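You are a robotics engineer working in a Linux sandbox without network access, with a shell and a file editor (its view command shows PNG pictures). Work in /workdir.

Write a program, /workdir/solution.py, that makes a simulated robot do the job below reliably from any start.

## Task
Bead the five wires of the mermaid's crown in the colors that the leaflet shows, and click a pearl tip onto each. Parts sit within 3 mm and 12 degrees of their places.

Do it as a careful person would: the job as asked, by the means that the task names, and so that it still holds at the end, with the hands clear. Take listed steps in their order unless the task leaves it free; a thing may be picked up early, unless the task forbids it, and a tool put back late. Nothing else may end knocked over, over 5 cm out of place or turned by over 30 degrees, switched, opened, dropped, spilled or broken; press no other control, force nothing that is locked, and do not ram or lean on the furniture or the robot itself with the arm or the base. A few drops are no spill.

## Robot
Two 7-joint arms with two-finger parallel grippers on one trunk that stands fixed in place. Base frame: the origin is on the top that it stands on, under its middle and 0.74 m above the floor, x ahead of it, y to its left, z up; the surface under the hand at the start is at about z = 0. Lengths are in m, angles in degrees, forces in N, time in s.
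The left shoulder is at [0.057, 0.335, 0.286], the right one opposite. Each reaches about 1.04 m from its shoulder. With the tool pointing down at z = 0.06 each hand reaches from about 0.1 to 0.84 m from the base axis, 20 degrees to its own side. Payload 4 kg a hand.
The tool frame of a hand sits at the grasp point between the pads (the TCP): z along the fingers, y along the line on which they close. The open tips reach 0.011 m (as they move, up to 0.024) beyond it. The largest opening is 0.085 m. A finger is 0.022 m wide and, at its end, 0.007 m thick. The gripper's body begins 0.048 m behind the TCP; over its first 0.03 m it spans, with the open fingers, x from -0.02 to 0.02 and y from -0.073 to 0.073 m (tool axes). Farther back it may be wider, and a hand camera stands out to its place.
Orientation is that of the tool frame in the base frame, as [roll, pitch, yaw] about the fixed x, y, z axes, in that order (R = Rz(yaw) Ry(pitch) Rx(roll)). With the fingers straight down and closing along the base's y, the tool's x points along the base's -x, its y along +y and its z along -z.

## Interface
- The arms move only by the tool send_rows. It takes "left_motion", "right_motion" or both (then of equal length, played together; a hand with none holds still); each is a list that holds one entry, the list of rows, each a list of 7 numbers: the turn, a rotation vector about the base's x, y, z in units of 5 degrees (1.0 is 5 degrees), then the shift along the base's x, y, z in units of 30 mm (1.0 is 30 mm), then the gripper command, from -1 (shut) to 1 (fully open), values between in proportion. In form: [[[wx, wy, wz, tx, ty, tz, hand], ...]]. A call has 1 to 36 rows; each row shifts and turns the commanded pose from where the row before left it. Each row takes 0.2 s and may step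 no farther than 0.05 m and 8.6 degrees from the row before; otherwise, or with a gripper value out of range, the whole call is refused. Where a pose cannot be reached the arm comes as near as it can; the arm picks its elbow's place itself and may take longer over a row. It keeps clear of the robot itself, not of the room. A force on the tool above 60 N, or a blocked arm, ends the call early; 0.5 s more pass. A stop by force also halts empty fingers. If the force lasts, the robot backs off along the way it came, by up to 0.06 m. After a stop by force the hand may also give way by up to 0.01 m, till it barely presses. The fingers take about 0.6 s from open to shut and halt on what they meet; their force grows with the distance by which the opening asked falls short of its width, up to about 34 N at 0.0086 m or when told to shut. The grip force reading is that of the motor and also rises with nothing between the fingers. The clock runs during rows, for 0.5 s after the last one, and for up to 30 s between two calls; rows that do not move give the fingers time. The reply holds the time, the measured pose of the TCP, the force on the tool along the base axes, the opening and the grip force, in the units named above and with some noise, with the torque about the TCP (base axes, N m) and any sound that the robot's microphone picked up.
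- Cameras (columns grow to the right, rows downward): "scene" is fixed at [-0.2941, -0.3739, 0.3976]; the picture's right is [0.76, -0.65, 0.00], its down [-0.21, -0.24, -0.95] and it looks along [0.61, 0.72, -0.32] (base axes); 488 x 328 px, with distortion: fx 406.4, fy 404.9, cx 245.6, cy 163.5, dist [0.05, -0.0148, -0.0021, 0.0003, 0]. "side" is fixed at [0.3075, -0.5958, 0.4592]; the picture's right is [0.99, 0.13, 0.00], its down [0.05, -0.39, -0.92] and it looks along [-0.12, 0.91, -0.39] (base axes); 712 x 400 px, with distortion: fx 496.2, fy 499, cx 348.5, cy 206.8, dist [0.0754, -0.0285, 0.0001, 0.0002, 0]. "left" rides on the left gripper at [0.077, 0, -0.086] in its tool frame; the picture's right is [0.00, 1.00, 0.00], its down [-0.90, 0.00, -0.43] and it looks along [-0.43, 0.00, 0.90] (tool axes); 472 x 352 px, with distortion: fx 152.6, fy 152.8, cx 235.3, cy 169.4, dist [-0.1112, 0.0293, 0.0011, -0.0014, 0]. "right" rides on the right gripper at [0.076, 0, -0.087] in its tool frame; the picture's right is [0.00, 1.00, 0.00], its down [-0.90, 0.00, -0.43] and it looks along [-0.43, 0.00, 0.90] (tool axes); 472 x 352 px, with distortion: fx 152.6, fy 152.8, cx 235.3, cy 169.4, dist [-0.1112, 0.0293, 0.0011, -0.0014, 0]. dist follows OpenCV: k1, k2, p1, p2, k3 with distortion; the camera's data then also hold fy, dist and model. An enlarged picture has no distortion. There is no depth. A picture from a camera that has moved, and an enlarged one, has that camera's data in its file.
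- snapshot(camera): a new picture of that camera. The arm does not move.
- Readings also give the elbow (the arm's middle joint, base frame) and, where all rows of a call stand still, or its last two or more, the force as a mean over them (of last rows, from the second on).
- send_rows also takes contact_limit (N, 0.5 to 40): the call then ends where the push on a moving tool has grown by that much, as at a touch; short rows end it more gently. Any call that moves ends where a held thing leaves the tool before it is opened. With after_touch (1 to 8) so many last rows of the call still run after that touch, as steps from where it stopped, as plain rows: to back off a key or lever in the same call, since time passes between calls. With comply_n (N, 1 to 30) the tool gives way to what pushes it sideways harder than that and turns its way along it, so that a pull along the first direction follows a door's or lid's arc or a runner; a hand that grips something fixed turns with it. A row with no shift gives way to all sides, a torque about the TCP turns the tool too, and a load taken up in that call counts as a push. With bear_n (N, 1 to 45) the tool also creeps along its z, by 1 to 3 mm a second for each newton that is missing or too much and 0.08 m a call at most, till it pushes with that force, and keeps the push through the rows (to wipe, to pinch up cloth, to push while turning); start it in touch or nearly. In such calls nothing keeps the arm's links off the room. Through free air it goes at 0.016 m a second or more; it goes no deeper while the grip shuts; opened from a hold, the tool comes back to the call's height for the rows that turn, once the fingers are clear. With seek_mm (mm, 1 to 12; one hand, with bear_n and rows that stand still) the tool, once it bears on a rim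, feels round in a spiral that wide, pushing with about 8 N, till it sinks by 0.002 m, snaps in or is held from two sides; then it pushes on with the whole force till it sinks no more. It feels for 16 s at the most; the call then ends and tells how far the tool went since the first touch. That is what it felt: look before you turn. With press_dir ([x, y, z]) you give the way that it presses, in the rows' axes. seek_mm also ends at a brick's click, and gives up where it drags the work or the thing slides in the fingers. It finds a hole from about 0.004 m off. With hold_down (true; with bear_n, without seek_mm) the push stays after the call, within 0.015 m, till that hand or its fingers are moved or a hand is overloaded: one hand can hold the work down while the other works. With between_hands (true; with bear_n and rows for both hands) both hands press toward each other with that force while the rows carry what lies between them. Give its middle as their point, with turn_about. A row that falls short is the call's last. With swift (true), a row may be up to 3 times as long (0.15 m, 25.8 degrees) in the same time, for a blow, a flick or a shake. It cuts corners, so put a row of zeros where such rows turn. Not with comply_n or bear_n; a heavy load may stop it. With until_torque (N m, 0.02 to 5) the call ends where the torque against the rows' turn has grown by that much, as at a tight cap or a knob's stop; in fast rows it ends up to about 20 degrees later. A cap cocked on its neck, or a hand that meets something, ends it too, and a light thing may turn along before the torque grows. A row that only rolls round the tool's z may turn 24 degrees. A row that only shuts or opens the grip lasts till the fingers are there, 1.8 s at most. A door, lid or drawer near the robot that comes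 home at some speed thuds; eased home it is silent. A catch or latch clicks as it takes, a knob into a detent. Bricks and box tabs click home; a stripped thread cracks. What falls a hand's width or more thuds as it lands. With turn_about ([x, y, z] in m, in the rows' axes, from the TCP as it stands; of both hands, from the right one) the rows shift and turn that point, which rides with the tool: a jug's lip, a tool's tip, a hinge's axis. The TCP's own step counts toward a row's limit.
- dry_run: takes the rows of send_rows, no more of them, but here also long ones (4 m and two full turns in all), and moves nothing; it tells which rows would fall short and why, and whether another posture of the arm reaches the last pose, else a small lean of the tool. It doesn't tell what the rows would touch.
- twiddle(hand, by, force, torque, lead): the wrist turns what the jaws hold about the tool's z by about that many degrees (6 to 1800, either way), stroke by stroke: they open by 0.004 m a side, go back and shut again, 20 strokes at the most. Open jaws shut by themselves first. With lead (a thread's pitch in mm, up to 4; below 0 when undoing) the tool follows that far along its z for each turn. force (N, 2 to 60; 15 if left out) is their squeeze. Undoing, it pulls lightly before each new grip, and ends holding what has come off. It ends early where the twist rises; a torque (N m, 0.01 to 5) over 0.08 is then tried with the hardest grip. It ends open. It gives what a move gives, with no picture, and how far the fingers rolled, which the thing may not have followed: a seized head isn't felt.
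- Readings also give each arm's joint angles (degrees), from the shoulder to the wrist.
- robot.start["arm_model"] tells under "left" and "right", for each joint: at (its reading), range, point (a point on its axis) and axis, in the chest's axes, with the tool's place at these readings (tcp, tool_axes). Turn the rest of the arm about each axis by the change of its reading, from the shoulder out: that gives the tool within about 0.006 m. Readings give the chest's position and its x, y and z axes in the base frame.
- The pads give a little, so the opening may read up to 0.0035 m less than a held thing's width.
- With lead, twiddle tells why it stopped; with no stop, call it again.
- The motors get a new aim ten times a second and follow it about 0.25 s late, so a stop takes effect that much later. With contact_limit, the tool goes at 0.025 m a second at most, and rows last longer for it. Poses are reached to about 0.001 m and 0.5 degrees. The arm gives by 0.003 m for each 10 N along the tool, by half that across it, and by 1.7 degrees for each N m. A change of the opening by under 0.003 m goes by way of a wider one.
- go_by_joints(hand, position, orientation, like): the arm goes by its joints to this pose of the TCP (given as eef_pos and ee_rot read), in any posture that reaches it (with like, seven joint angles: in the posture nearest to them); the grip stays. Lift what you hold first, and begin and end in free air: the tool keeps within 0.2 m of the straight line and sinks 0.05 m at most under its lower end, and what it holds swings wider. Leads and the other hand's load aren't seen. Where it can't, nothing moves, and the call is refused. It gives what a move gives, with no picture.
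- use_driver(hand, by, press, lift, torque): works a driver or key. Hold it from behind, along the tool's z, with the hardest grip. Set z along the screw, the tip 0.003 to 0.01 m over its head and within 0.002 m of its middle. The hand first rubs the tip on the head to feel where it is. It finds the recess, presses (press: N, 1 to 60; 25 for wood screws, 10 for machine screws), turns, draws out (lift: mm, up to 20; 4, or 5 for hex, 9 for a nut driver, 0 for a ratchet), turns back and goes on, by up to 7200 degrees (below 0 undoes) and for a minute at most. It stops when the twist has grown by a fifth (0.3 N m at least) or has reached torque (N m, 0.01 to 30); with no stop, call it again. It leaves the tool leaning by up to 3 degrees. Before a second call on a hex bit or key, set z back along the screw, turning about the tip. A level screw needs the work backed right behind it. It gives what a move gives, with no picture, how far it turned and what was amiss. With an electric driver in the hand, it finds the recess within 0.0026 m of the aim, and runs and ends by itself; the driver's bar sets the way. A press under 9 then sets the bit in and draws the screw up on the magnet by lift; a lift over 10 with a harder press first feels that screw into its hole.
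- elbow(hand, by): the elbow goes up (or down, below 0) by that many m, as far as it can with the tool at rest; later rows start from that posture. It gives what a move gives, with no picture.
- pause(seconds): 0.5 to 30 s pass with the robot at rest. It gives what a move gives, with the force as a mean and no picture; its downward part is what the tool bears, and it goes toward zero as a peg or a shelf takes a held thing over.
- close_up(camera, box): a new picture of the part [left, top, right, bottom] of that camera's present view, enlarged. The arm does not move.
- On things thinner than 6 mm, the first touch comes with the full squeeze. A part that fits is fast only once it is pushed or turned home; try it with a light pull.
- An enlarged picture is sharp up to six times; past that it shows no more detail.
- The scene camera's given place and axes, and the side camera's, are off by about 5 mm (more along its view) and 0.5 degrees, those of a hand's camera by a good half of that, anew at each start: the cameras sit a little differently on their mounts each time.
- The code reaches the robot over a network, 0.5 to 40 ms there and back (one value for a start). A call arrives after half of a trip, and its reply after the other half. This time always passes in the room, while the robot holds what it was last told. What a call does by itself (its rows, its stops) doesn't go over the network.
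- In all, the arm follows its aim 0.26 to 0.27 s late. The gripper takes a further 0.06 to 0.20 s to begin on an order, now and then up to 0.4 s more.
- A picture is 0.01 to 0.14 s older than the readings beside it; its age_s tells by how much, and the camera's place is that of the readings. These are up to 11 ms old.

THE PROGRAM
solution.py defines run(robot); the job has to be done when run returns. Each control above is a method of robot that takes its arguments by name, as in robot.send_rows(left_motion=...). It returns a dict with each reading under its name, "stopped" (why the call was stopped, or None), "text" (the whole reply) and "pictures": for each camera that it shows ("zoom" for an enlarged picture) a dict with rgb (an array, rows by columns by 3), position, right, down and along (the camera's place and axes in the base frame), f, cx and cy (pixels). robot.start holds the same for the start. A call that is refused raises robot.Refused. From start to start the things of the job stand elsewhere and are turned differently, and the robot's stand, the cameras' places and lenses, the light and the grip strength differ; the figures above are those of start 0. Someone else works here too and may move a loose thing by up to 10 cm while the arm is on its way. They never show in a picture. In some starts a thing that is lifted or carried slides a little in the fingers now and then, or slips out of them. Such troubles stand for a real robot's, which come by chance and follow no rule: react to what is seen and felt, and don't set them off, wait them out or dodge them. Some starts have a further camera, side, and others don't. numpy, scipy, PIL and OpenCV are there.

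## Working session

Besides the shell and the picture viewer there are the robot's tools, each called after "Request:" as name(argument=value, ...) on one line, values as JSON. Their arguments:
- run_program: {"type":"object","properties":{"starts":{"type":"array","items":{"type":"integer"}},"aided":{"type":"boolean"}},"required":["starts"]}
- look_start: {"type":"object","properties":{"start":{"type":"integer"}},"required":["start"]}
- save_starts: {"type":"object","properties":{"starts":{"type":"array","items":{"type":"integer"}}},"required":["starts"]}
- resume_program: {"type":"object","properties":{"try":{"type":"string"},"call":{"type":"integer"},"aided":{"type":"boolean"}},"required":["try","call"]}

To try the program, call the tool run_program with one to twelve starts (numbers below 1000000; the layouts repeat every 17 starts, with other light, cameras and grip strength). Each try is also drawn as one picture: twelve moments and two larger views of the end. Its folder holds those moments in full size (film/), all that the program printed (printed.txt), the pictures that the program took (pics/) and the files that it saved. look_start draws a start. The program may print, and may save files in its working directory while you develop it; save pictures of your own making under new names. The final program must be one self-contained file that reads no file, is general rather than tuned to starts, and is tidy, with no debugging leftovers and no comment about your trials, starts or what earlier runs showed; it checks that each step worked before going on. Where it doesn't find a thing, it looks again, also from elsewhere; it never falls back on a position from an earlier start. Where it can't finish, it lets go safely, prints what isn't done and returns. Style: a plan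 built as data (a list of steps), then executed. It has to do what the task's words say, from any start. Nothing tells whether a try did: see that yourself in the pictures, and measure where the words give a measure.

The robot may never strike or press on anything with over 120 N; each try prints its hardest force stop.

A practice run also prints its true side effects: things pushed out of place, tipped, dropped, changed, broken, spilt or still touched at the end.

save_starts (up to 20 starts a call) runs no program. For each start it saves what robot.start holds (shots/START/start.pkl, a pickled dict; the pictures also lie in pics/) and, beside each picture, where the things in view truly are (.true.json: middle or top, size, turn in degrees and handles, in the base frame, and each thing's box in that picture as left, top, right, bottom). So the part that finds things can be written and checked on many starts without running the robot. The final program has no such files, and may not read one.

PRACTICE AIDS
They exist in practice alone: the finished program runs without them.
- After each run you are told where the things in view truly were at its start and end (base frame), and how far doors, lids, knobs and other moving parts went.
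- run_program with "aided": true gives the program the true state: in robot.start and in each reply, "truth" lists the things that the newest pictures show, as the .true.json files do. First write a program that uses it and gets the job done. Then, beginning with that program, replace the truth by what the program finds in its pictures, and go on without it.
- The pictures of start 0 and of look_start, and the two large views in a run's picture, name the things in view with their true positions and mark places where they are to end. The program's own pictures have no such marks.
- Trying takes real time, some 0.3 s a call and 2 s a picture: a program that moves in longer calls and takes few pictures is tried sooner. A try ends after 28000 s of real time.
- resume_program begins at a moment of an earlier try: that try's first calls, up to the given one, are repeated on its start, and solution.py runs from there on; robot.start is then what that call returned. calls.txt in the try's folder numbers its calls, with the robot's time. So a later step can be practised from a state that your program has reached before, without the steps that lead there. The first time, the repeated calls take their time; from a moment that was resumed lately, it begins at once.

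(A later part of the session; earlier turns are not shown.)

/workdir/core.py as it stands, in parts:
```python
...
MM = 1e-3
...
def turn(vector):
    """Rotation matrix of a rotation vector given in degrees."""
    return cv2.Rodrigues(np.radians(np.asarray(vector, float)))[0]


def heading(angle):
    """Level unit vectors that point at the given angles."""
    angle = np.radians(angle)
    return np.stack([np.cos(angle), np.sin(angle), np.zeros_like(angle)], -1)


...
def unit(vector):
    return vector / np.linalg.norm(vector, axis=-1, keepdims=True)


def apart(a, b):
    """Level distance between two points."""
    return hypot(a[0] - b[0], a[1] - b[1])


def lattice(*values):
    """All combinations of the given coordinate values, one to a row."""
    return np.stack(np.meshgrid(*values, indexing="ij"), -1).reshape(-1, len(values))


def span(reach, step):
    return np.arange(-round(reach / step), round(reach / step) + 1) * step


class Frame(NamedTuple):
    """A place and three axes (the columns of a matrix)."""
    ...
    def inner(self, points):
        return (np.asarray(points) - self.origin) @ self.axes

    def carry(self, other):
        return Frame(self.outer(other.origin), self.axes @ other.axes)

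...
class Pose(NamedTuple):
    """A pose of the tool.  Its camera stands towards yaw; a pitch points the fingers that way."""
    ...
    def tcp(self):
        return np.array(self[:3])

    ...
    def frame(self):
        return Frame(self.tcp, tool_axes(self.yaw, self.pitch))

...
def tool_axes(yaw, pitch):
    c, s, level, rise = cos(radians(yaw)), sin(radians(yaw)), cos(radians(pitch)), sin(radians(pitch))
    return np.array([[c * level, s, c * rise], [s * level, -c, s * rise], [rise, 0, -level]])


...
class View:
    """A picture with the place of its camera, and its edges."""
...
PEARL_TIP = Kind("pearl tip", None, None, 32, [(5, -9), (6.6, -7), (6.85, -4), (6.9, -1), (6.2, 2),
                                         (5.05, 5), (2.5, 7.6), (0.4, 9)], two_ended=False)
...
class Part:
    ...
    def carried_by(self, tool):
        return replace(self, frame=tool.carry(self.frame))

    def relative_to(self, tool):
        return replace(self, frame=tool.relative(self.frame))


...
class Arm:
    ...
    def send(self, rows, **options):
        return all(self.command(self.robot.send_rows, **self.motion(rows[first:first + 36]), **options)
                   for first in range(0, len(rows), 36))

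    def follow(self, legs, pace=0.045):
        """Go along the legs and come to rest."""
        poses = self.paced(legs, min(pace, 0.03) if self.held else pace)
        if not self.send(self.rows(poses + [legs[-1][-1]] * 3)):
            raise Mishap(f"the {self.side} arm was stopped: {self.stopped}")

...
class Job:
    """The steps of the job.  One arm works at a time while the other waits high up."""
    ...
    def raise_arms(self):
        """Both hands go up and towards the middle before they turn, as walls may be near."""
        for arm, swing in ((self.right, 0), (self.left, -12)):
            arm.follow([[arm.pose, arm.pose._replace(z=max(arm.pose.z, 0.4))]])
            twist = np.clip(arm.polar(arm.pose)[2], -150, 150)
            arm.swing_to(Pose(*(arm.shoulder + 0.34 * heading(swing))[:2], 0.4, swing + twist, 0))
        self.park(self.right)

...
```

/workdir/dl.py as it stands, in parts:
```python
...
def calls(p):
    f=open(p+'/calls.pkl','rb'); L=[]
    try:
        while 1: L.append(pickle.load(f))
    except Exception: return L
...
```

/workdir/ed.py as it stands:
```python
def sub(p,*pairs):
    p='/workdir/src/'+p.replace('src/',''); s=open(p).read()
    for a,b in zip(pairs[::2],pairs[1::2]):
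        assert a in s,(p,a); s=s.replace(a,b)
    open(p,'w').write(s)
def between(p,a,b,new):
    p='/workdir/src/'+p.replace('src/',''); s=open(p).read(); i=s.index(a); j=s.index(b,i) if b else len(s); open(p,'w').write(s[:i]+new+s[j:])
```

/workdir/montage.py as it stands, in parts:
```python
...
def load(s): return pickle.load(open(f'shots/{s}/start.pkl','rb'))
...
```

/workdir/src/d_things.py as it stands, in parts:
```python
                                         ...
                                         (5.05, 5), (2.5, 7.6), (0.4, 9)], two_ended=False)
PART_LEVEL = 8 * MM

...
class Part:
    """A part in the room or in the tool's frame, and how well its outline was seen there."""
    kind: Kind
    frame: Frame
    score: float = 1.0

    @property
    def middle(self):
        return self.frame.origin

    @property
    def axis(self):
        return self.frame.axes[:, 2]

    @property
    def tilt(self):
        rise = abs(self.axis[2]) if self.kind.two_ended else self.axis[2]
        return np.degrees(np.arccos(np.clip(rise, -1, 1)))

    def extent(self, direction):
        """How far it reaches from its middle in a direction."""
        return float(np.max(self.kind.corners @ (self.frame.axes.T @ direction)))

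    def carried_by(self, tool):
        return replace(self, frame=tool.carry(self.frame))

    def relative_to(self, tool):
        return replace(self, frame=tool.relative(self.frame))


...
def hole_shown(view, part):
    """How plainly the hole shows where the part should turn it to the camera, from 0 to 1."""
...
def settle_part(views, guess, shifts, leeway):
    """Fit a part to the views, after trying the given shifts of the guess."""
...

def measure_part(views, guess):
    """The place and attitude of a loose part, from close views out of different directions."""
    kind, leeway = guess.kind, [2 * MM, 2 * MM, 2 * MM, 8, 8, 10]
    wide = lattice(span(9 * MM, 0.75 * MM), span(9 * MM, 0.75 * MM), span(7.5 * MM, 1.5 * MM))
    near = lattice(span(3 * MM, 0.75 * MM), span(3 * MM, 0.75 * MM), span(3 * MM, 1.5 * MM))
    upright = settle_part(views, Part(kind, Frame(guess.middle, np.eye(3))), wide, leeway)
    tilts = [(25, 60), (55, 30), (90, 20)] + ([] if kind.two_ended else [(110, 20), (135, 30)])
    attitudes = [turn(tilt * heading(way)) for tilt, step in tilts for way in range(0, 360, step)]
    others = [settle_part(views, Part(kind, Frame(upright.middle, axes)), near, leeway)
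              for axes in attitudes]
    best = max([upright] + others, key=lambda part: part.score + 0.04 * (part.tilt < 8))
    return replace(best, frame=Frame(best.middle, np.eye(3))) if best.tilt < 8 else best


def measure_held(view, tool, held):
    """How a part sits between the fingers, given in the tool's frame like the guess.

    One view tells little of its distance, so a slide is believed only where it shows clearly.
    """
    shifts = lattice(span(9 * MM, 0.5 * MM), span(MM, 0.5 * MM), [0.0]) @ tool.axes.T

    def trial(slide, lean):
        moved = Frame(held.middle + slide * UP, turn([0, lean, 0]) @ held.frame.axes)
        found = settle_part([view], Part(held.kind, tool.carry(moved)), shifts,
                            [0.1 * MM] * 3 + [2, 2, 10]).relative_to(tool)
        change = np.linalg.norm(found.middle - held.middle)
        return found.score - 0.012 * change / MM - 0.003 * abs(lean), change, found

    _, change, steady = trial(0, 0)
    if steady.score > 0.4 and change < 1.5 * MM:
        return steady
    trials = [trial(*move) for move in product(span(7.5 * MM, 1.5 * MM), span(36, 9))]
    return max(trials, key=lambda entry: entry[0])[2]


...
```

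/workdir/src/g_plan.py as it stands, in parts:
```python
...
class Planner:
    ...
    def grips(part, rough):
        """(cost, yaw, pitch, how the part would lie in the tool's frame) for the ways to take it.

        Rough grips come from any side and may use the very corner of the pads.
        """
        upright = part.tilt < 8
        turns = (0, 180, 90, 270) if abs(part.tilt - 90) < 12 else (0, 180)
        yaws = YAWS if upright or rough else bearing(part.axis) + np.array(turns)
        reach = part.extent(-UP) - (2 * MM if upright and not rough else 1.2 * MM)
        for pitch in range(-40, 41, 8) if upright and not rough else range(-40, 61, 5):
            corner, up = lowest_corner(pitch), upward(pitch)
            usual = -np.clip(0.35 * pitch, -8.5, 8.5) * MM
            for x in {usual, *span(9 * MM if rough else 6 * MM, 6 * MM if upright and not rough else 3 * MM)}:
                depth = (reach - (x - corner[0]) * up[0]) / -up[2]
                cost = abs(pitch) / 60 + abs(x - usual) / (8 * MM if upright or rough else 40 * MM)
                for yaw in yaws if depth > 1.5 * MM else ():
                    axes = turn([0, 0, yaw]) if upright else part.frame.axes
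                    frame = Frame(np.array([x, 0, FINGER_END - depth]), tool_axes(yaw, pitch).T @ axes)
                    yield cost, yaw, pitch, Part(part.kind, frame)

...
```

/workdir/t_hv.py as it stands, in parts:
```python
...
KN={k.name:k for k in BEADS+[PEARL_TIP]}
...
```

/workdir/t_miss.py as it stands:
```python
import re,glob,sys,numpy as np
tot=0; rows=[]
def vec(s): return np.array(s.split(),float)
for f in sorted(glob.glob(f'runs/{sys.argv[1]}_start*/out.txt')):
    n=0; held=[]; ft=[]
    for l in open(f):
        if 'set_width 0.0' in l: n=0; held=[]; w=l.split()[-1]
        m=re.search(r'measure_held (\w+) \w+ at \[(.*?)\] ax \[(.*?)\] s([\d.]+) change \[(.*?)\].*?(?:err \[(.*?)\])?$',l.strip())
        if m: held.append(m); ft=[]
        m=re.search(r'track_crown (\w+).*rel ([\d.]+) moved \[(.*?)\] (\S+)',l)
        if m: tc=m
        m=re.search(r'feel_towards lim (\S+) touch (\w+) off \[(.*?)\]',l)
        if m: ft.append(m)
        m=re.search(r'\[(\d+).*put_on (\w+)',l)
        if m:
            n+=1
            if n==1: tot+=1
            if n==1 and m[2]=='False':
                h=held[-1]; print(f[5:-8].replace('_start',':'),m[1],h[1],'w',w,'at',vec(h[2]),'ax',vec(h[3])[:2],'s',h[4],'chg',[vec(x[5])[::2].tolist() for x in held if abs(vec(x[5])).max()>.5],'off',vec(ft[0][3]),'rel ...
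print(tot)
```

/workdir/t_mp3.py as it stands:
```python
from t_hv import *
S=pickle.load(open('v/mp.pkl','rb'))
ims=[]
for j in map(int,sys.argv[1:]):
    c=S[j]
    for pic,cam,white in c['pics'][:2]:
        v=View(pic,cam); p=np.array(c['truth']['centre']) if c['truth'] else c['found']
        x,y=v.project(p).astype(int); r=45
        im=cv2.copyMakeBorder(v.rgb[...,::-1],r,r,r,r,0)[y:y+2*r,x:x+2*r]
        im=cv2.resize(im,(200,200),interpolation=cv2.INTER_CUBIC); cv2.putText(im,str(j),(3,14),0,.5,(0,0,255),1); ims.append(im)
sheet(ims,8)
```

```bash
cd /workdir && python - <<'E'
from t_hv import *
S=pickle.load(open('v/mp.pkl','rb')); R=pickle.load(open('v/mp4.pkl','rb'))
c=S[79]; print(c['truth'],c['guess'],c['found']); a=np.array(R[79][1]); print(a[0]); print(a[np.argsort(-a[:,0])[:5]]); print(a[abs(a[:,1]-109)<10][:,:3].T)
E
python t_mp3.py 79 240 256 26
```

```text
{'name': 'pearl tip', 'centre': [0.395, 0.019, 0.006], 'size': [0.014, 0.014, 0.018], 'yaw': -157.0, 'tilt': 109, 'foot_top_z': [-0.004, 0.017]} [0.4001 0.0003 0.0146] [0.3998 0.0129 0.0126]
[0.2798 5.4727 0.     0.4033 0.0086 0.0159]
[[  0.5024  65.1865   0.       0.3998   0.0112   0.0118]
 [  0.4585  38.3455   0.       0.4003   0.0122   0.0133]
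 [  0.4104 137.1994   0.127    0.4004   0.0107   0.0124]
 [  0.3933  51.2884   0.       0.4001   0.0123   0.0128]
 [  0.3744  53.7063   0.       0.4002   0.011    0.0127]]
[[  0.2806   0.2705   0.3292   0.2841   0.3293   0.2507   0.2098   0.2802   0.2382   0.2914   0.3016   0.3234   0.2637   0.2384   0.3153   0.2922   0.2417   0.2577]
 [105.9199 113.3271 102.7649 105.7952 114.633  109.6792 110.5539 110.0937 106.8986 104.4423 110.967  113.0752 111.5459 109.7457 115.274  110.3894 109.8972 109.93  ]
 [  0.       0.       0.       0.       0.       0.       0.0531   0.0503   0.2077   0.       0.5342   0.       0.022    0.       0.0688   0.       0.       0.    ]]
```

View /workdir/v/a.png

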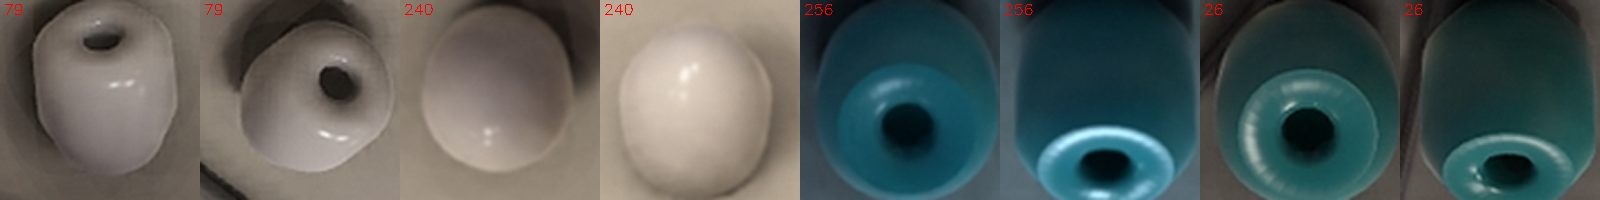

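```bash
cd /workdir && python - <<'E'
from ed import *
between('d_things.py','def measure_part(views, guess):','def measure_held','''def measure_part(views, guess):
    """The place and attitude of a loose part, from close views out of different directions."""
    def holes(part):
        return np.mean([hole_shown(view, part) for view in views])

    def settled(middle, axes, reach):
        shifts = lattice(span(reach, 0.75 * MM), span(reach, 0.75 * MM), span(reach, 1.5 * MM))
        return settle_part(views, Part(kind, Frame(middle, axes)), shifts,
                           [2 * MM] * 3 + [8, 8, 10] + [0.3 * MM] * 2)

    kind, best = guess.kind, guess
    tilts = [(25, 60), (55, 30), (90, 20)] + ([] if kind.two_ended else [(110, 20), (135, 30)])
    attitudes = [turn(tilt * heading(way)) for tilt, step in tilts for way in range(0, 360, step)]
    for _ in range(2):
        start = best.middle
        best = settled(start, np.eye(3), 9 * MM)
        if best.score < 0.6 or best.tilt > UPRIGHT or (kind.two_ended and holes(best) < 0.9):
            best = max([best] + [settled(best.middle, axes, 3 * MM) for axes in attitudes],
                       key=lambda part: part.score + 0.15 * holes(part) + 0.04 * part.stands)
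        if apart(best.middle, start) < 7 * MM:
            break
    return replace(best, frame=Frame(best.middle, np.eye(3))) if best.stands else best


''')
sub('d_things.py','PART_LEVEL = 8 * MM','PART_LEVEL = 8 * MM',
'''    def extent(self, direction):''','''    @property
    def stands(self):
        return self.tilt < 13

    def extent(self, direction):''','best.tilt > UPRIGHT','not best.stands')
sub('g_plan.py','upright = part.tilt < 8','upright = part.stands')
E
./mk.sh; cat > t_mp6.py <<'E'
from t_hv import *
from multiprocessing import Pool
S=pickle.load(open('v/mp.pkl','rb'))
def f(j):
    c=S[j]; views=[View(p,cam) for p,cam,w in c['pics'][:2]]
    p=measure_part(views,Part(KN[c['kind']],Frame(c['guess'],np.eye(3)))); tt=c['truth']['tilt']
    if c['kind']!='pearl tip': tt=min(tt,180-tt)
    return j,p.score,p.tilt,tt,*(p.middle-c['truth']['centre'])*1e3
if __name__=='__main__':
    R=np.array(Pool(2).map(f,[j for j,c in enumerate(S) if c['truth']],1))
    print(np.percentile(R[:,1],[0,2,5,25,50]).round(2),'err sd',R[:,4:].std(0),R[:,4:].mean(0)); print(R[(abs(R[:,2]-R[:,3])>8)|(R[:,1]<.52)|(abs(R[:,4:]).max(1)>3.2)].round(2))
E
time python t_mp6.py
cat > t_mh2.py <<'E'
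from t_hv import *
S=pickle.load(open('v/mh.pkl','rb'))
n=0
for j,c in enumerate(S):
    first,pressed,w,gp,ch=c['info']; t=c['truth']
    if t and not pressed:
        tt=t['tilt'] if c['kind']=='pearl tip' else min(t['tilt'],180-t['tilt']); ex=abs(c['pitch']-gp); n+=1
        if abs(tt-ex)>4 and tt<45: print(j,c['run'][1:3],c['run'][9:],c['call'],c['kind'][:4],'n',first,'w',w,'gp',gp,'pitch',round(c['pitch']),'true tilt',tt,'est',round(Part(KN[c['kind']],c['tool'].carry(c['frame'])).tilt))
print(n)
E
python t_mh2.py
```

```text
[0.46 0.54 0.56 0.66 0.73] err sd [0.4044 0.3781 0.4488] [-0.0026 -0.0541 -0.3209]
[[  1.     0.48   0.     0.     0.31  -0.56  -0.23]
 [  2.     0.46   0.     0.     0.61  -0.77   0.13]
 [111.     0.5    0.     0.    -0.89   0.79  -1.88]
 [112.     0.5    0.     0.    -0.89   0.79  -1.88]
 [329.     0.52   0.     0.    -0.01  -0.21  -0.24]]
17 13 0 295 purp n 0 w 16.2 gp -8 pitch -8 true tilt 9 est 2
18 13 0 298 purp n 1 w 16.2 gp -8 pitch -7 true tilt 9 est 4
35 13 0 488 pear n 1 w 13.0 gp -10 pitch 62 true tilt 17 est 17
73 13 16 471 pear n 1 w 13.0 gp -15 pitch 62 true tilt 11 est 10
128 13 7 260 teal n 1 w 15.6 gp -20 pitch 62 true tilt 8 est 10
129 13 7 281 teal n 0 w 16.4 gp 0 pitch 0 true tilt 5 est 2
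130 13 7 284 teal n 1 w 16.4 gp 0 pitch -1 true tilt 5 est 5
148 13 7 610 pear n 1 w 13.0 gp -15 pitch 62 true tilt 15 est 15
163 13 9 206 yell n 0 w 17.5 gp 20 pitch 20 true tilt 36 est 34
164 13 9 209 yell n 1 w 17.5 gp 20 pitch -14 true tilt 2 est 1
169 13 9 263 yell n 0 w 17.4 gp 15 pitch 15 true tilt 32 est 35
170 13 9 266 yell n 1 w 17.4 gp 15 pitch -20 true tilt 1 est 1
178 13 9 368 pink n 1 w 14.2 gp 60 pitch -34 true tilt 4 est 1
203 14 18 281 teal n 1 w 15.6 gp 60 pitch -32 true tilt 1 est 1
204 14 18 288 teal n 2 w 15.6 gp 60 pitch -32 true tilt 1 est 1
209 14 18 353 yell n 0 w 17.7 gp 20 pitch 20 true tilt 31 est 33
210 14 18 356 yell n 1 w 17.7 gp 20 pitch -14 true tilt 2 est 1
250 14 19 378 pear n 0 w 14.6 gp 0 pitch 0 true tilt 20 est 19
251 14 19 383 pear n 1 w 14.6 gp 0 pitch 19 true tilt 27 est 3
278 14 20 297 yell n 0 w 17.9 gp -5 pitch -5 true tilt 21 est 20
279 14 20 300 yell n 1 w 17.9 gp -5 pitch -25 true tilt 5 est 4
379 14 24 250 teal n 1 w 15.6 gp -20 pitch 62 true tilt 8 est 10
403 14 24 667 pear n 1 w 13.0 gp 45 pitch -36 true tilt 7 est 2
415 14 24 766 pear n 1 w 13.2 gp -20 pitch 62 true tilt 6 est 8
516 14 28 405 purp n 1 w 14.9 gp -15 pitch 62 true tilt 13 est 12
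517 14 28 408 purp n 2 w 14.9 gp -15 pitch 62 true tilt 13 est 12
518 14 28 411 purp n 3 w 14.9 gp -15 pitch 62 true tilt 13 est 13
519 14 28 414 purp n 4 w 14.9 gp -15 pitch 62 true tilt 13 est 12
550 14 29 256 yell n 0 w 17.7 gp 5 pitch 5 true tilt 18 est 18
551 14 29 261 yell n 1 w 17.7 gp 5 pitch 23 true tilt 1 est 1
560 14 29 428 pink n 0 w 15.4 gp 0 pitch 0 true tilt 20 est 21
561 14 29 431 pink n 1 w 15.4 gp 0 pitch 20 true tilt 28 est 4
573 14 29 561 pear n 0 w 13.8 gp 0 pitch 0 true tilt 5 est 7
647 14 31 371 purp n 1 w 14.5 gp 60 pitch -31 true tilt 1 est 1
581
real	1m48.862s
user	3m28.031s
sys	0m6.322s
```

```bash
cd /workdir && cat > t_mh3.py <<'E'
from t_hv import *
from multiprocessing import Pool
S=pickle.load(open('v/mh.pkl','rb'))
def mh(view,tool,held,dx,lw):
    shifts = (lattice([0.],span(MM, 0.5 * MM),[0.])[None]+span(9*MM,0.5*MM)[:,None,None]*unit(np.array([dx,0,1.]))).reshape(-1,3) @ tool.axes.T
    def trial(lean):
        moved = Frame(held.middle, turn([0, lean, 0]) @ held.frame.axes)
        found = settle_part([view], Part(held.kind, tool.carry(moved)), shifts, [0.1 * MM] * 3 + [lw, lw, 10])
        hole=hole_shown(view,found); found=found.relative_to(tool)
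        return found.score +0.15*hole - 0.012*np.linalg.norm(found.middle - held.middle)/MM - 0.005 * abs(lean), hole, lean, found
    return max((trial(l) for l in span(36,9)),key=lambda e:e[0])
def chains():
    out=[]
    for j,c in enumerate(S):
        if c['info'][0]==0: out.append([])
        out[-1].append(j)
    return out
def f(J):
    c=S[J[0]]; first,pressed,w,gp,ch=c['info']; kind=KN[c['kind']]; fr=c['frame']
    ax=tool_axes(0,gp).T
    up=abs(fr.axes[:,2]@ax[:,2])>cos(radians(30)) and not (c['truth'] and 12<c['truth']['tilt']<168 and w<2e3*kind.radius+.5)
    g=Part(kind,Frame(fr.origin-ch,ax if up else fr.axes)); out=[]; V={j:View(S[j]['pic'],S[j]['cam']) for j in J}
    for k,(dx,lw) in enumerate(((0,2),(0.35,2),(1.3,2),(0.35,1))):
        h=g
        for j in J:
            c=S[j]; _,hole,lean,n=mh(V[j],c['tool'],h,dx,lw); t=c['truth']
            if t:
                tr=c['tool'].inner(t['centre']); across=np.cross([0,1,0],n.axis); tt=t['tilt'] if kind is PEARL_TIP else min(t['tilt'],180-t['tilt'])
                out.append((k,j,c['info'][1],(n.middle-tr)@across*1e3,(n.middle-tr)@n.axis*1e3,n.carried_by(c['tool']).tilt,tt,lean,hole,n.score,np.linalg.norm(n.middle-h.middle)*1e3,(c['frame'].origin-tr)@across*1e3,(n.middle-g.middle)[2]*1e3))
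            h=n
    return out
if __name__=='__main__':
    R=np.array(sum(Pool(2).map(f,chains(),1),[])); np.save('v/mh3.npy',R)
    for k in range(4):
        r=R[R[:,0]==k]
        for p in (0,1):
            q=r[(r[:,2]>0)==p]; print(k,p,len(q),'across sd %.2f'%q[:,3].std(),np.percentile(abs(q[:,3]),[90,97,99,100]).round(1),'old',np.percentile(abs(q[:,11]),[90,97,99,100]).round(1),'along',np.percentile(abs(q[:,4]),[90,99,100]).round(1),'tilt',np.percentile(abs(q[:,5]-q[:,6]),[90,97,99,100]).round(0))
E
time python t_mh3.py
```

```text
0 0 581 across sd 0.60 [0.9 1.4 1.8 3.7] old [1.3 1.9 2.9 4.3] along [1.2 2.5 5.1] tilt [  6.   9.  12. 108.]
0 1 41 across sd 0.86 [1.4 1.6 1.7 1.8] old [ 4.7 11.4 12.4 12.8] along [2.4 2.9 3.1] tilt [ 52. 104. 104. 105.]
1 0 581 across sd 0.53 [0.8 1.1 1.3 3.2] old [1.2 1.9 2.7 4.3] along [1.  1.9 4.6] tilt [  5.   8.  15. 106.]
1 1 41 across sd 0.72 [1.1 1.3 1.4 1.5] old [12.3 12.5 12.6 12.7] along [2.1 2.4 2.4] tilt [51. 57. 59. 59.]
2 0 581 across sd 0.57 [1.  1.4 1.7 2.4] old [1.3 2.  2.7 4.3] along [1.1 2.1 4.4] tilt [  3.   7.  11. 107.]
2 1 41 across sd 1.09 [1.9 3.5 3.6 3.6] old [ 4.6 12.1 12.7 12.8] along [2.3 4.4 4.4] tilt [ 50. 105. 106. 106.]
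3 0 581 across sd 0.53 [0.8 1.1 1.3 3.2] old [1.2 2.  2.9 4.4] along [1.  1.9 4.6] tilt [  5.   8.  17. 108.]
3 1 41 across sd 0.89 [1.3 1.7 2.2 2.5] old [12.5 12.8 13.1 13.2] along [2.1 2.4 2.4] tilt [51. 56. 58. 59.]
real	4m38.218s
user	9m3.867s
sys	0m5.740s
```

```bash
cd /workdir && python - <<'E'
from t_hv import *
S=pickle.load(open('v/mh.pkl','rb')); R=np.load('v/mh3.npy'); r=R[R[:,0]==1]
from collections import Counter
print(Counter((S[int(x[1])]['kind'][:3],int(x[7])) for x in r if x[2]==0))
for k in KN:
    q=r[[S[int(j)]['kind']==k for j in r[:,1]]]
    if len(q): print(k,'hole',np.percentile(q[:,8],[1,5,50]).round(2),'score',np.percentile(q[:,9],[0,1,5,50]).round(2),'tilt err',np.percentile(abs(q[:,5]-q[:,6]),[50,90]).round(1),'z chg',np.percentile(q[:,12],[0,2,50,98,100]).round(1))
for x in r:
    if abs(x[5]-x[6])>8 or abs(x[3])>1.6: c=S[int(x[1])]; print(c['run'][9:],c['call'],c['kind'][:4],c['info'][:4],x[[1,3,4,5,6,7,8,9,10]].round(1))
W={}
for c in S:
    if c['info'][0]==0: W.setdefault(c['run'],[]).append(c['info'][2]-2e3*KN[c['kind']].radius)
for k,v in W.items(): print(k[9:],np.sort(v)[[0,len(v)//2,-3,-2,-1]].round(1),end='; ')
E
```

```text
Counter({('pea', 0): 130, ('pur', 0): 123, ('yel', 0): 121, ('tea', 0): 104, ('pin', 0): 31, ('pur', -9): 16, ('pea', -9): 15, ('yel', 9): 9, ('yel', -9): 8, ('pea', 9): 7, ('tea', 9): 5, ('pin', -9): 4, ('pur', 9): 4, ('tea', -9): 2, ('pin', 9): 1, ('pur', -36): 1})
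purple bead hole [0.19 0.51 1.  ] score [0.42 0.44 0.5  0.63] tilt err [1.2 8.7] z chg [-2.7 -2.5 -0.5  1.3  1.4]
teal bead hole [0.   0.96 1.  ] score [0.37 0.38 0.41 0.5 ] tilt err [1.1 2.6] z chg [-2.7 -2.3 -0.4  0.4  0.5]
yellow bead hole [0.   0.19 1.  ] score [0.41 0.42 0.48 0.65] tilt err [1.3 4.2] z chg [-2.3 -2.3 -0.2  0.7  1. ]
pink bead hole [0. 0. 1.] score [0.45 0.45 0.45 0.55] tilt err [1.7 7.4] z chg [-2.  -2.  -0.6  0.4  0.4]
pearl tip hole [0. 0. 0.] score [0.3  0.33 0.45 0.62] tilt err [1.3 6.4] z chg [-6.3 -5.6 -0.4  0.9  1. ]
16 177 purp (0, 0, 15.0, 0) [46.  -0.5  0.5  9.7  1.  -9.   1.   0.6  0.4]
7 205 purp (0, 0, 14.6, 0) [123.   -0.2   0.4   9.9   0.   -9.    1.    0.6   0.4]
7 208 purp (1, 0, 14.6, 0) [124.   -0.5   0.7  10.3   1.    0.    1.    0.6   0. ]
7 662 pear (0, 0, 15.3, 0) [149.   -2.3   3.9   3.1 109.    0.    0.    0.5   0.8]
7 665 pear (1, 0, 15.3, 0) [150.   -3.2   4.6  10.8 112.    9.    0.    0.5   0.7]
18 198 teal (0, 0, 15.6, -8) [196.   -1.7   1.6   2.    0.    0.    1.    0.5   0.9]
19 306 yell (0, 0, 17.9, 0) [243.   -1.    1.1   9.2   1.    9.    1.    0.4   0.4]
19 329 purp (0, 0, 15.2, 0) [245.   -0.1   0.6   9.1   0.   -9.    1.    0.6   0.5]
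19 336 purp (2, 0, 15.2, 0) [247.    0.5   0.5  19.6  10.    0.    1.    0.6   0. ]
19 378 pear (0, 0, 14.6, 0) [250.    0.9  -0.2   1.7  20.    0.    0.    0.3   2. ]
19 383 pear (1, 0, 14.6, 0) [251.   -0.1  -0.2  12.4  27.   -9.    0.    0.5   0.5]
20 184 purp (0, 0, 14.6, 0) [268.   -0.2   0.1   9.1   1.   -9.    1.    0.6   0.5]
20 187 purp (1, 0, 14.6, 0) [269.   -0.3   0.4  10.2   1.    0.    1.    0.5   0.4]
20 322 purp (1, 0, 14.7, 0) [281.   -1.3   0.6  10.5   1.    9.    1.    0.5   0.1]
24 197 purp (1, 0, 14.7, 0) [375.   -0.2   0.9   9.2   0.   -9.    1.    0.6   0.1]
24 216 yell (0, 0, 18.1, 0) [376.   -1.    1.3  11.    0.    9.    1.    0.5   1.4]
24 692 pear (6, 4, 13.0, 45) [408.    1.3   0.8  19.8  45.   18.    0.    0.5   2.5]
24 696 pear (7, 4, 13.0, 45) [409.    1.    0.2  37.8  27.    0.    0.    0.3   0.5]
24 706 pear (9, 5, 13.0, 45) [411.    0.3   2.1  76.3  17.    0.    0.    0.3   0.1]
24 712 pear (10, 6, 13.0, 45) [412.   -0.5   2.1  75.4  18.    0.    0.    0.3   0. ]
24 717 pear (11, 7, 13.0, 45) [413.    0.    2.2  75.   18.    0.    0.    0.3   0. ]
28 93 purp (1, 0, 14.8, 0) [488.   -0.4   0.3   9.5   1.    0.    1.    0.6   0.1]
28 158 teal (1, 0, 15.8, 8) [494.    0.3  -0.2  11.1   3.    9.    1.    0.4   0.8]
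28 319 purp (0, 0, 14.9, 60) [507.   -2.    0.9  89.2   0.    0.    0.2   0.6   1.4]
28 324 purp (1, 0, 14.9, 60) [508.   -1.1   2.1  37.   90.  -36.    1.    0.6   0.2]
28 329 purp (2, 1, 14.9, 60) [509.   -1.    1.7  37.4  89.    0.    0.9   0.6   0. ]
28 334 purp (3, 2, 14.9, 60) [510.   -1.2   1.5  38.   89.    0.    0.9   0.6   0. ]
28 339 purp (4, 3, 14.9, 60) [511.   -1.1   2.4  37.6  89.    0.    0.9   0.6   0. ]
28 344 purp (5, 4, 14.9, 60) [512.   -1.5   1.6  38.   88.    0.    0.8   0.6   0. ]
28 349 purp (6, 5, 14.9, 60) [513.   -0.9   2.1  38.1  89.    0.    0.8   0.6   0. ]
28 354 purp (7, 6, 14.9, 60) [514.   -1.    1.9  37.8  89.    0.    0.8   0.6   0.1]
29 428 pink (0, 0, 15.4, 0) [560.    0.4  -1.9   2.2  20.    0.    0.3   0.4   1.6]
29 431 pink (1, 0, 15.4, 0) [561.    0.4  -1.1  18.8  28.    0.    0.    0.5   0. ]
29 437 pink (2, 1, 15.4, 0) [562.    0.6  -1.5  19.2  28.    0.    0.    0.4   0.6]
29 442 pink (3, 2, 15.4, 0) [563.    0.7  -1.2  12.5  27.   -9.    0.    0.5   0.3]
30 530 pear (2, 1, 13.4, 0) [620.    0.7  -1.5  23.9  46.  -27.    0.    0.6   0.9]
30 534 pear (3, 1, 13.4, 0) [621.    1.   -1.7   7.1  29.    0.    0.    0.6   0. ]
31 514 pear (0, 0, 13.2, 0) [658.   -0.3  -0.7   8.1   0.   -9.    0.    0.5   0.5]
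0 [-0.9 -0.4  0.1  0.1  1.2]; 16 [-1.  -0.4 -0.1  0.   0.1]; 4 [-0.8 -0.3 -0.  -0.   0. ]; 7 [-0.9 -0.4  0.1  0.4  1.5]; 9 [-0.7 -0.4  0.   0.1  0.2]; 18 [-0.8 -0.3 -0.1  0.   0. ]; 19 [-0.8 -0.2  0.2  0.4  0.8]; 20 [-0.7 -0.3 -0.1 -0.1 -0.1]; 22 [-0.7 -0.3 -0.   0.   0.4]; 23 [-0.8 -0.2  0.2  0.2  0.3]; 24 [-0.8 -0.3  0.   0.1  0.1]; 25 [-0.7 -0.3 -0.   0.   0.1]; 27 [-0.8 -0.2  0.1  0.1  0.1]; 28 [-0.6 -0.2 -0.1 -0.1  0.1]; 29 [-0.8 -0.1  0.   0.2  1.4]; 30 [-0.7 -0.1  0.   0.1  0.3]; 31 [-0.8 -0.4  0.1  0.1  0.1]; 
```

```bash
cd /workdir && cat > t_ex.py <<'E'
from dl import *
import glob
rows=[]
for f in sorted(glob.glob('runs/014_start*'))[:6]:
    C=calls(f); last=C[0][2]
    for i,(n,k,r) in enumerate(C[1:],1):
        if n=='send_rows':
            s='left' if 'left_motion' in k else 'right'; m=np.array(k[s+'_motion'][0]); want=m[:,3:6].sum(0)*30; got=(np.array(r[s+'_eef_pos'])-last[s+'_eef_pos'])*1e3
            if not r['stopped'] and np.linalg.norm(want)>0 and abs(m[:,:3].sum(0)).max()<.4: rows.append((k.get('contact_limit',0),len(m),*want,*(got-want),i))
        if 'left_eef_pos' in r and n!='dry_run': last=r
R=np.array(rows); L=np.linalg.norm(R[:,2:5],axis=1); e=np.linalg.norm(R[:,5:7],axis=1)
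for name,m in (('grasp descent',R[:,0]==4),('thread',R[:,0]==6),('tiny',(R[:,0]==0)&(L<2.5)),('down 11',(R[:,0]==0)&(R[:,4]<-6)&(R[:,4]>-16)&(L<16)),('up',(R[:,0]==0)&(R[:,4]>20))):
    print(name,m.sum(),'lat err',np.percentile(e[m],[50,90,100]).round(2),'z',np.percentile(R[m,7],[5,50,95]).round(2))
m=(R[:,0]==0)&(L<2.5); print(R[m][:12,1:8].round(2))
E
python t_ex.py; python t_miss.py '014*' | cut -c1-200 | head -30
```

```text
grasp descent 108 lat err [0.67 1.46 2.08] z [-1.14 -0.11  1.13]
thread 66 lat err [0.71 1.31 1.94] z [-0.51  0.21  1.03]
tiny 110 lat err [0.56 1.04 2.15] z [-0.98  0.    0.72]
down 11 116 lat err [0.63 1.33 1.88] z [-0.82  0.    1.06]
up 298 lat err [0.78 1.53 4.44] z [-1.14 -0.06  1.01]
[[ 3.   -0.64 -0.01 -0.3  -0.76 -0.09  0.1 ]
 [ 3.   -0.14  0.19 -0.1   0.44 -0.09  0.1 ]
 [ 3.   -0.07 -0.15  0.4  -0.13 -0.25  0.1 ]
 [ 3.    0.56  0.12  0.55  0.74  0.38  0.45]
 [ 4.   -0.53  1.28 -1.38 -0.97  0.32  0.08]
 [ 3.    0.4  -0.5  -0.4  -0.3  -0.7   0.  ]
 [ 4.   -0.42 -1.4   0.42  0.12 -0.1   0.58]
 [ 4.   -0.77  0.67 -0.38 -0.63  1.43 -1.02]
 [ 4.    0.63 -1.43  1.02  0.87 -0.67  0.28]
 [ 4.   -0.42  1.27  0.85  0.02 -0.17 -0.25]
 [ 3.    0.   -0.1  -0.1  -0.1   0.2   0.1 ]
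 [ 4.    1.07 -0.36  0.26  0.73 -0.74 -0.06]]
014:23 188 teal w 15.3 at [ 0.4 -0.1 19.2] ax [-0.42 -0.01] s 0.50 chg [[-2.6, -0.1]] off [ 1.1 -0.1 44.8] rel 0.74
014:23 502 pearl w 13.3 at [-2.1 -0.2 16.7] ax [ 0.03 -0.  ] s 0.74 chg [[-1.4, 0.1]] off [ 2.3  0.6 25.1] rel 0.77
014:24 671 pearl w 13.0 at [-9.7  0.2 19.2] ax [-0.6   0.04] s 0.52 chg [[-1.1, 1.5]] off [-0.4 -0.3 25.9] rel 0.44
014:27 286 yellow w 18.1 at [-0.2  0.3 20.9] ax [-0.02 -0.02] s 0.76 chg [] off [ 1.4  0.9 31.7] rel 0.59
014:27 515 pearl w 13.6 at [ 0.8  0.5 17.5] ax [-0. -0.] s 0.63 chg [[1.0, -0.0]] off [ 1.8  2.8 26.2] rel 0.74
014:27 548 pearl w 13.2 at [-1.4  0.6 15.5] ax [ 0.03 -0.03] s 0.53 chg [] off [ 1.9 -2.9 25.3] rel 0.69
014:28 328 purple w 14.9 at [-5.2  0.2 21.8] ax [0.51 0.01] s 0.50 chg [[1.0, 0.0]] off [ 0.5  0.3 22.3] rel 0.62
014:29 373 yellow w 17.9 at [-7.7 -0.1 22.4] ax [0.02 0.  ] s 0.49 chg [[-2.9, 1.6]] off [ 0.1  0.2 27.8] rel 0.71
014:29 436 pink w 15.4 at [ 3.  -0.2 14.8] ax [ 0.34 -0.07] s 0.52 chg [[2.0, -4.5]] off [-0.8 -0.2 18.3] rel 0.64
014:30 428 pearl w 13.7 at [-1.5  0.  18.1] ax [-0.06 -0.06] s 0.78 chg [[-2.0, 0.0]] off [ 3.5 -1.4 13.4] rel 0.40
014:30 529 pearl w 13.4 at [ 1.2  0.2 15.4] ax [0.03 0.01] s 0.63 chg [] off [ 1.6 -4.3 15. ] rel 0.65
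014:31 265 teal w 15.6 at [-1.3  0.5 18.3] ax [-0.05 -0.01] s 0.45 chg [[-1.0, -0.0]] off [ 1.2  0.6 44.7] rel 0.62
205
```

```bash
cd /workdir && cat > t_ex2.py <<'E'
from dl import *
import glob
seqs=[]
for f in sorted(glob.glob('runs/014_start*'))[:6]:
    C=calls(f); last=C[0][2]; cur={'left':[],'right':[]}
    for i,(n,k,r) in enumerate(C[1:],1):
        if n=='send_rows':
            s='left' if 'left_motion' in k else 'right'; m=np.array(k[s+'_motion'][0]); want=m[:,3:6].sum(0)*30; got=(np.array(r[s+'_eef_pos'])-last[s+'_eef_pos'])*1e3
            if r['stopped'] or len(m)==36: seqs.append(cur[s]); cur[s]=[]
            else: cur[s].append((*(got-want),*want,k.get('contact_limit',0)))
        if n=='go_by_joints': seqs.append(cur[k['hand']]); cur[k['hand']]=[]
        if 'left_eef_pos' in r and n!='dry_run': last=r
seqs=[np.array(s) for s in seqs if len(s)>12]; print(len(seqs),sum(map(len,seqs)))
for lag in (1,2,3):
    a=np.vstack([s[lag:,:3] for s in seqs]).clip(-2.5,2.5); b=np.vstack([s[:-lag,:3] for s in seqs]).clip(-2.5,2.5); print(lag,[round(np.corrcoef(a[:,j],b[:,j])[0,1],2) for j in range(3)])
s=max(seqs,key=len); print(np.column_stack([s[:26,3:7].round(0),s[:26,:3].round(1),np.cumsum(s[:26,:3],0).round(1)]))
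E
python t_ex2.py
```

```text
25 834
1 [np.float64(-0.36), np.float64(-0.34), np.float64(-0.32)]
2 [np.float64(-0.07), np.float64(-0.12), np.float64(-0.08)]
3 [np.float64(-0.04), np.float64(-0.01), np.float64(-0.08)]
[[  -0.    -0.   -11.     0.    -0.1   -0.5   -0.    -0.1   -0.5   -0. ]
 [  13.   -10.    71.     0.     0.1    0.5    1.2   -0.     0.     1.1]
 [ 179.  -216.   139.     0.    -0.2   -1.6   -0.9   -0.2   -1.5    0.2]
 [-190.     2.     1.     0.    -0.2    0.6    1.6   -0.4   -0.9    1.8]
 [-150.    -1.    -2.     0.     0.    -0.7   -1.1   -0.4   -1.5    0.7]
 [ -62.    34.  -252.     0.     1.5    1.6    0.8    1.1    0.     1.5]
 [  36.    25.    -5.     0.    -1.7    0.4   -0.6   -0.7    0.4    0.9]
 [ -23.   -21.   -34.     0.     0.8   -0.4   -0.5    0.1    0.     0.4]
 [  -1.     0.     1.     0.     0.1    0.4   -0.5    0.1    0.5   -0.1]
 [  -0.    -0.   -29.     4.    -0.2   -0.8    0.3   -0.1   -0.3    0.2]
 [   0.     0.     0.     0.     0.     0.     0.1   -0.1   -0.3    0.3]
 [   0.     1.    30.     0.    -0.1    0.5   -0.1   -0.3    0.2    0.2]
 [ 235.   202.    51.     0.    -1.3   -0.3    0.    -1.6   -0.2    0.2]
 [   1.    -0.   -11.     0.     0.2    0.     0.1   -1.3   -0.2    0.3]
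 [  -0.    -0.   -29.     6.     1.6    0.6    0.7    0.3    0.4    0.9]
 [   0.     0.     0.     0.     0.1   -0.2   -0.4    0.4    0.2    0.5]
 [   0.     0.    32.     0.    -0.5    1.2   -0.1   -0.1    1.4    0.4]
 [-180.  -118.    -3.     0.    -0.9   -1.1   -0.3   -0.9    0.3    0.1]
 [  20.    43.    -4.     0.    -0.1    0.2   -0.4   -1.     0.5   -0.4]
 [ -10.   -31.   -36.     0.     1.2   -0.9    1.     0.2   -0.4    0.7]
 [  -1.     1.    -1.     0.    -0.7    0.     0.1   -0.4   -0.4    0.8]
 [   1.    -0.   -30.     4.     0.3    0.3   -0.8   -0.1   -0.     0.1]
 [   0.     0.     0.     0.     0.     0.     0.    -0.1   -0.     0.1]
 [  -0.    -0.    31.     0.     0.1    0.3   -0.1    0.     0.3   -0. ]
 [ 139.    92.    76.     0.     0.3    1.     0.2    0.3    1.2    0.2]
 [   1.     1.   -11.     0.     0.2   -1.1   -0.3    0.5    0.2   -0.1]]
```

```bash
cd /workdir && cp core.py solution.py && cat >> solution.py <<'E'

def run(robot):
    job=Job(robot); job.raise_arms(); a=job.left; f=open('exp.txt','w')
    for P in (Pose(0.3,0.2,0.2,-20,0),Pose(0.33,0.1,0.2,30,20)):
        a.follow([[a.pose,P]]); r=None; aim=None; base=a.pose.tcp.copy(); aim=base.copy()
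        def go(d,rest=3,**k):
            nonlocal aim
            d=np.array(d,float)*MM; n=max(1,int(np.linalg.norm(d)/(2.5*MM if k else .01)+.99)); aim=aim+d
            a.send([[0,0,0,*map(float,d/n/.03),1.]]*n+[[0.]*6+[1.]]*rest,**k)
            print(np.round(d*1e3,1),rest,k,np.round((a.pose.tcp-aim)*1e3,2),round(a.pose.pitch,2),file=f,flush=True)
        for d in ((0,0,-10),(0,0,-4),(0,0,-4),(0,0,10),(0,0,-10),(0,0,0),(1,0,0),(0,1,0),(0,0,0)): go(d)
        for _ in range(3): go((0,0,-4),0,contact_limit=4)
        for d in ((-2,-2,8),(0,0,-8)): go(d)
        for _ in range(2): go((0,0,-4),0,contact_limit=4)
        for d in ((1,1,8),(0,0,-8),(.5,.5,0),(.5,.5,0),(-.5,-.5,0),(-.5,-.5,0),(-.5,-.5,0)): go(d)
        go((0,0,0),12)
        print(file=f)
E
```

```text
(no output)
```

Request:
run_program(starts=[0])

```text
start 0: the program ran to its end; ended at 88 s after 56 calls; force stops 0; side effects: none; picture: runs/015_start0/film.png
truly, at the start (base frame, m): purple bead middle [0.123, 0.171, 0.007], turned -155.0 degrees; teal bead middle [0.179, 0.345, 0.008], turned -61.0 degrees; yellow bead middle [0.385, 0.347, 0.01], turned -146.0 degrees; purple bead middle [0.223, -0.004, 0.012], turned -174.0 degrees; yellow bead middle [0.234, 0.24, 0.005], turned -87.0 degrees; teal bead middle [0.515, 0.497, 0.008], turned 123.0 degrees; yellow bead middle [0.3, 0.31, 0.005], turned 43.0 degrees; pink bead middle [0.192, -0.071, 0.006], turned 51.0 degrees; teal bead middle [0.398, -0.053, 0.013], turned 89.0 degrees; yellow bead middle [0.185, 0.129, 0.005], turned -8.0 degrees; purple bead middle [0.476, 0.448, 0.012], turned 124.0 degrees; purple bead middle [0.448, 0.43, 0.012], turned 74.0 degrees; pearl tip middle [0.482, 0.403, 0.009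], turned -170.0 degrees; pearl tip middle [0.21, 0.173, 0.009], turned -125.0 degrees; pearl tip middle [0.355, 0.011, 0.014], turned 128.0 degrees; pearl tip middle [0.203, 0.071, 0.007], turned -74.0 degrees
truly, at the end (base frame, m): purple bead middle [0.123, 0.171, 0.007], turned -155.0 degrees; teal bead middle [0.179, 0.345, 0.008], turned -61.0 degrees; yellow bead middle [0.385, 0.347, 0.01], turned -146.0 degrees; purple bead middle [0.223, -0.004, 0.012], turned -174.0 degrees; yellow bead middle [0.234, 0.24, 0.005], turned -87.0 degrees; teal bead middle [0.515, 0.497, 0.008], turned 123.0 degrees; yellow bead middle [0.3, 0.31, 0.005], turned 43.0 degrees; pink bead middle [0.192, -0.071, 0.006], turned 51.0 degrees; teal bead middle [0.398, -0.053, 0.013], turned 89.0 degrees; yellow bead middle [0.185, 0.129, 0.005], turned -8.0 degrees; purple bead middle [0.476, 0.448, 0.012], turned 124.0 degrees; purple bead middle [0.448, 0.43, 0.012], turned 74.0 degrees; pearl tip middle [0.482, 0.403, 0.009], turned -170.0 degrees; pearl tip middle [0.21, 0.173, 0.009], turned -125.0 degrees; pearl tip middle [0.355, 0.011, 0.014], turned 128.0 degrees; pearl tip middle [0.203, 0.071, 0.007], turned -74.0 degrees
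```

```bash
cd /workdir && cat runs/015_start0/exp.txt | sed "s/{'contact_limit': 4}/CL/; s/{}//; s/  */ /g"
```

```text
[ 0. 0. -10.] 3 [ 0.6 -0.1 0.3] -0.1
[ 0. 0. -4.] 3 [ 0. 0.3 -0.1] -0.1
[ 0. 0. -4.] 3 [0.3 0.3 0.6] -0.1
[ 0. 0. 10.] 3 [-0.4 -0.4 0.2] -0.1
[ 0. 0. -10.] 3 [-0.7 -0.4 0.5] -0.1
[0. 0. 0.] 3 [-0.7 -0.4 0.5] -0.1
[1. 0. 0.] 3 [-0.7 0.3 0.5] -0.1
[0. 1. 0.] 3 [-0.7 -0.7 0.6] -0.1
[0. 0. 0.] 3 [-0.8 -0.7 0.5] -0.1
[ 0. 0. -4.] 0 CL [-0.9 0.5 -0.6] -0.2
[ 0. 0. -4.] 0 CL [-0.5 -0.2 0. ] -0.2
[ 0. 0. -4.] 0 CL [-0.6 0.1 -0.8] -0.1
[-2. -2. 8.] 3 [ 0. 0.1 -1.1] -0.1
[ 0. 0. -8.] 3 [-0.8 -0.2 -1.2] -0.1
[ 0. 0. -4.] 0 CL [-0.4 -0.2 -0.7] -0.2
[ 0. 0. -4.] 0 CL [ 0.2 -0.4 0. ] -0.1
[1. 1. 8.] 3 [ 0.4 -1. -0.1] -0.1
[ 0. 0. -8.] 3 [ 0. -0.2 -0.3] -0.1
[0.5 0.5 0. ] 3 [ 0.2 -0.1 -0.1] -0.1
[0.5 0.5 0. ] 3 [ 0.3 0.1 -0.4] -0.1
[-0.5 -0.5 0. ] 3 [ 0.2 -0.3 -0.3] -0.1
[-0.5 -0.5 0. ] 3 [ 0.7 0.2 -0.3] -0.1
[-0.5 -0.5 0. ] 3 [-0.2 0.9 -0.4] -0.1
[0. 0. 0.] 12 [-0.2 0.9 -0.5] -0.1

[ 0. 0. -10.] 3 [-0.6 0.3 0.1] 20.2
[ 0. 0. -4.] 3 [-0.4 -0.1 1. ] 20.2
[ 0. 0. -4.] 3 [-0.5 -0.1 0.9] 20.2
[ 0. 0. 10.] 3 [-0.8 0.2 0.5] 20.2
[ 0. 0. -10.] 3 [-0.7 -0.2 0.1] 20.2
[0. 0. 0.] 3 [-0.7 -0.2 0.1] 20.2
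[1. 0. 0.] 3 [-0.3 -0.9 0.3] 20.2
[0. 1. 0.] 3 [ 0.4 -1.2 0. ] 20.2
[0. 0. 0.] 3 [ 0.4 -1.2 0. ] 20.2
[ 0. 0. -4.] 0 CL [ 0.4 -1.3 0.5] 20.2
[ 0. 0. -4.] 0 CL [-0.2 -0.9 -0.1] 20.2
[ 0. 0. -4.] 0 CL [ 0.1 -1.1 0.4] 20.2
[-2. -2. 8.] 3 [-0.7 -0.9 0.6] 20.2
[ 0. 0. -8.] 3 [ 0.4 -0.3 1.1] 20.2
[ 0. 0. -4.] 0 CL [ 0.5 -0.5 0.5] 20.2
[ 0. 0. -4.] 0 CL [-0.5 -1.3 0.9] 20.2
[1. 1. 8.] 3 [ 0.1 -1.4 0.3] 20.2
[ 0. 0. -8.] 3 [ 0.6 -1. 0.2] 20.2
[0.5 0.5 0. ] 3 [ 0.1 -1.5 0.3] 20.2
[0.5 0.5 0. ] 3 [ 0.6 -1.4 0. ] 20.2
[-0.5 -0.5 0. ] 3 [ 1.1 -0.9 -0.1] 20.2
[-0.5 -0.5 0. ] 3 [ 0.8 -1.1 0.1] 20.2
[-0.5 -0.5 0. ] 3 [ 1.3 -0.6 0.1] 20.2
[0. 0. 0.] 12 [ 1.3 -0.6 0.1] 20.2
```

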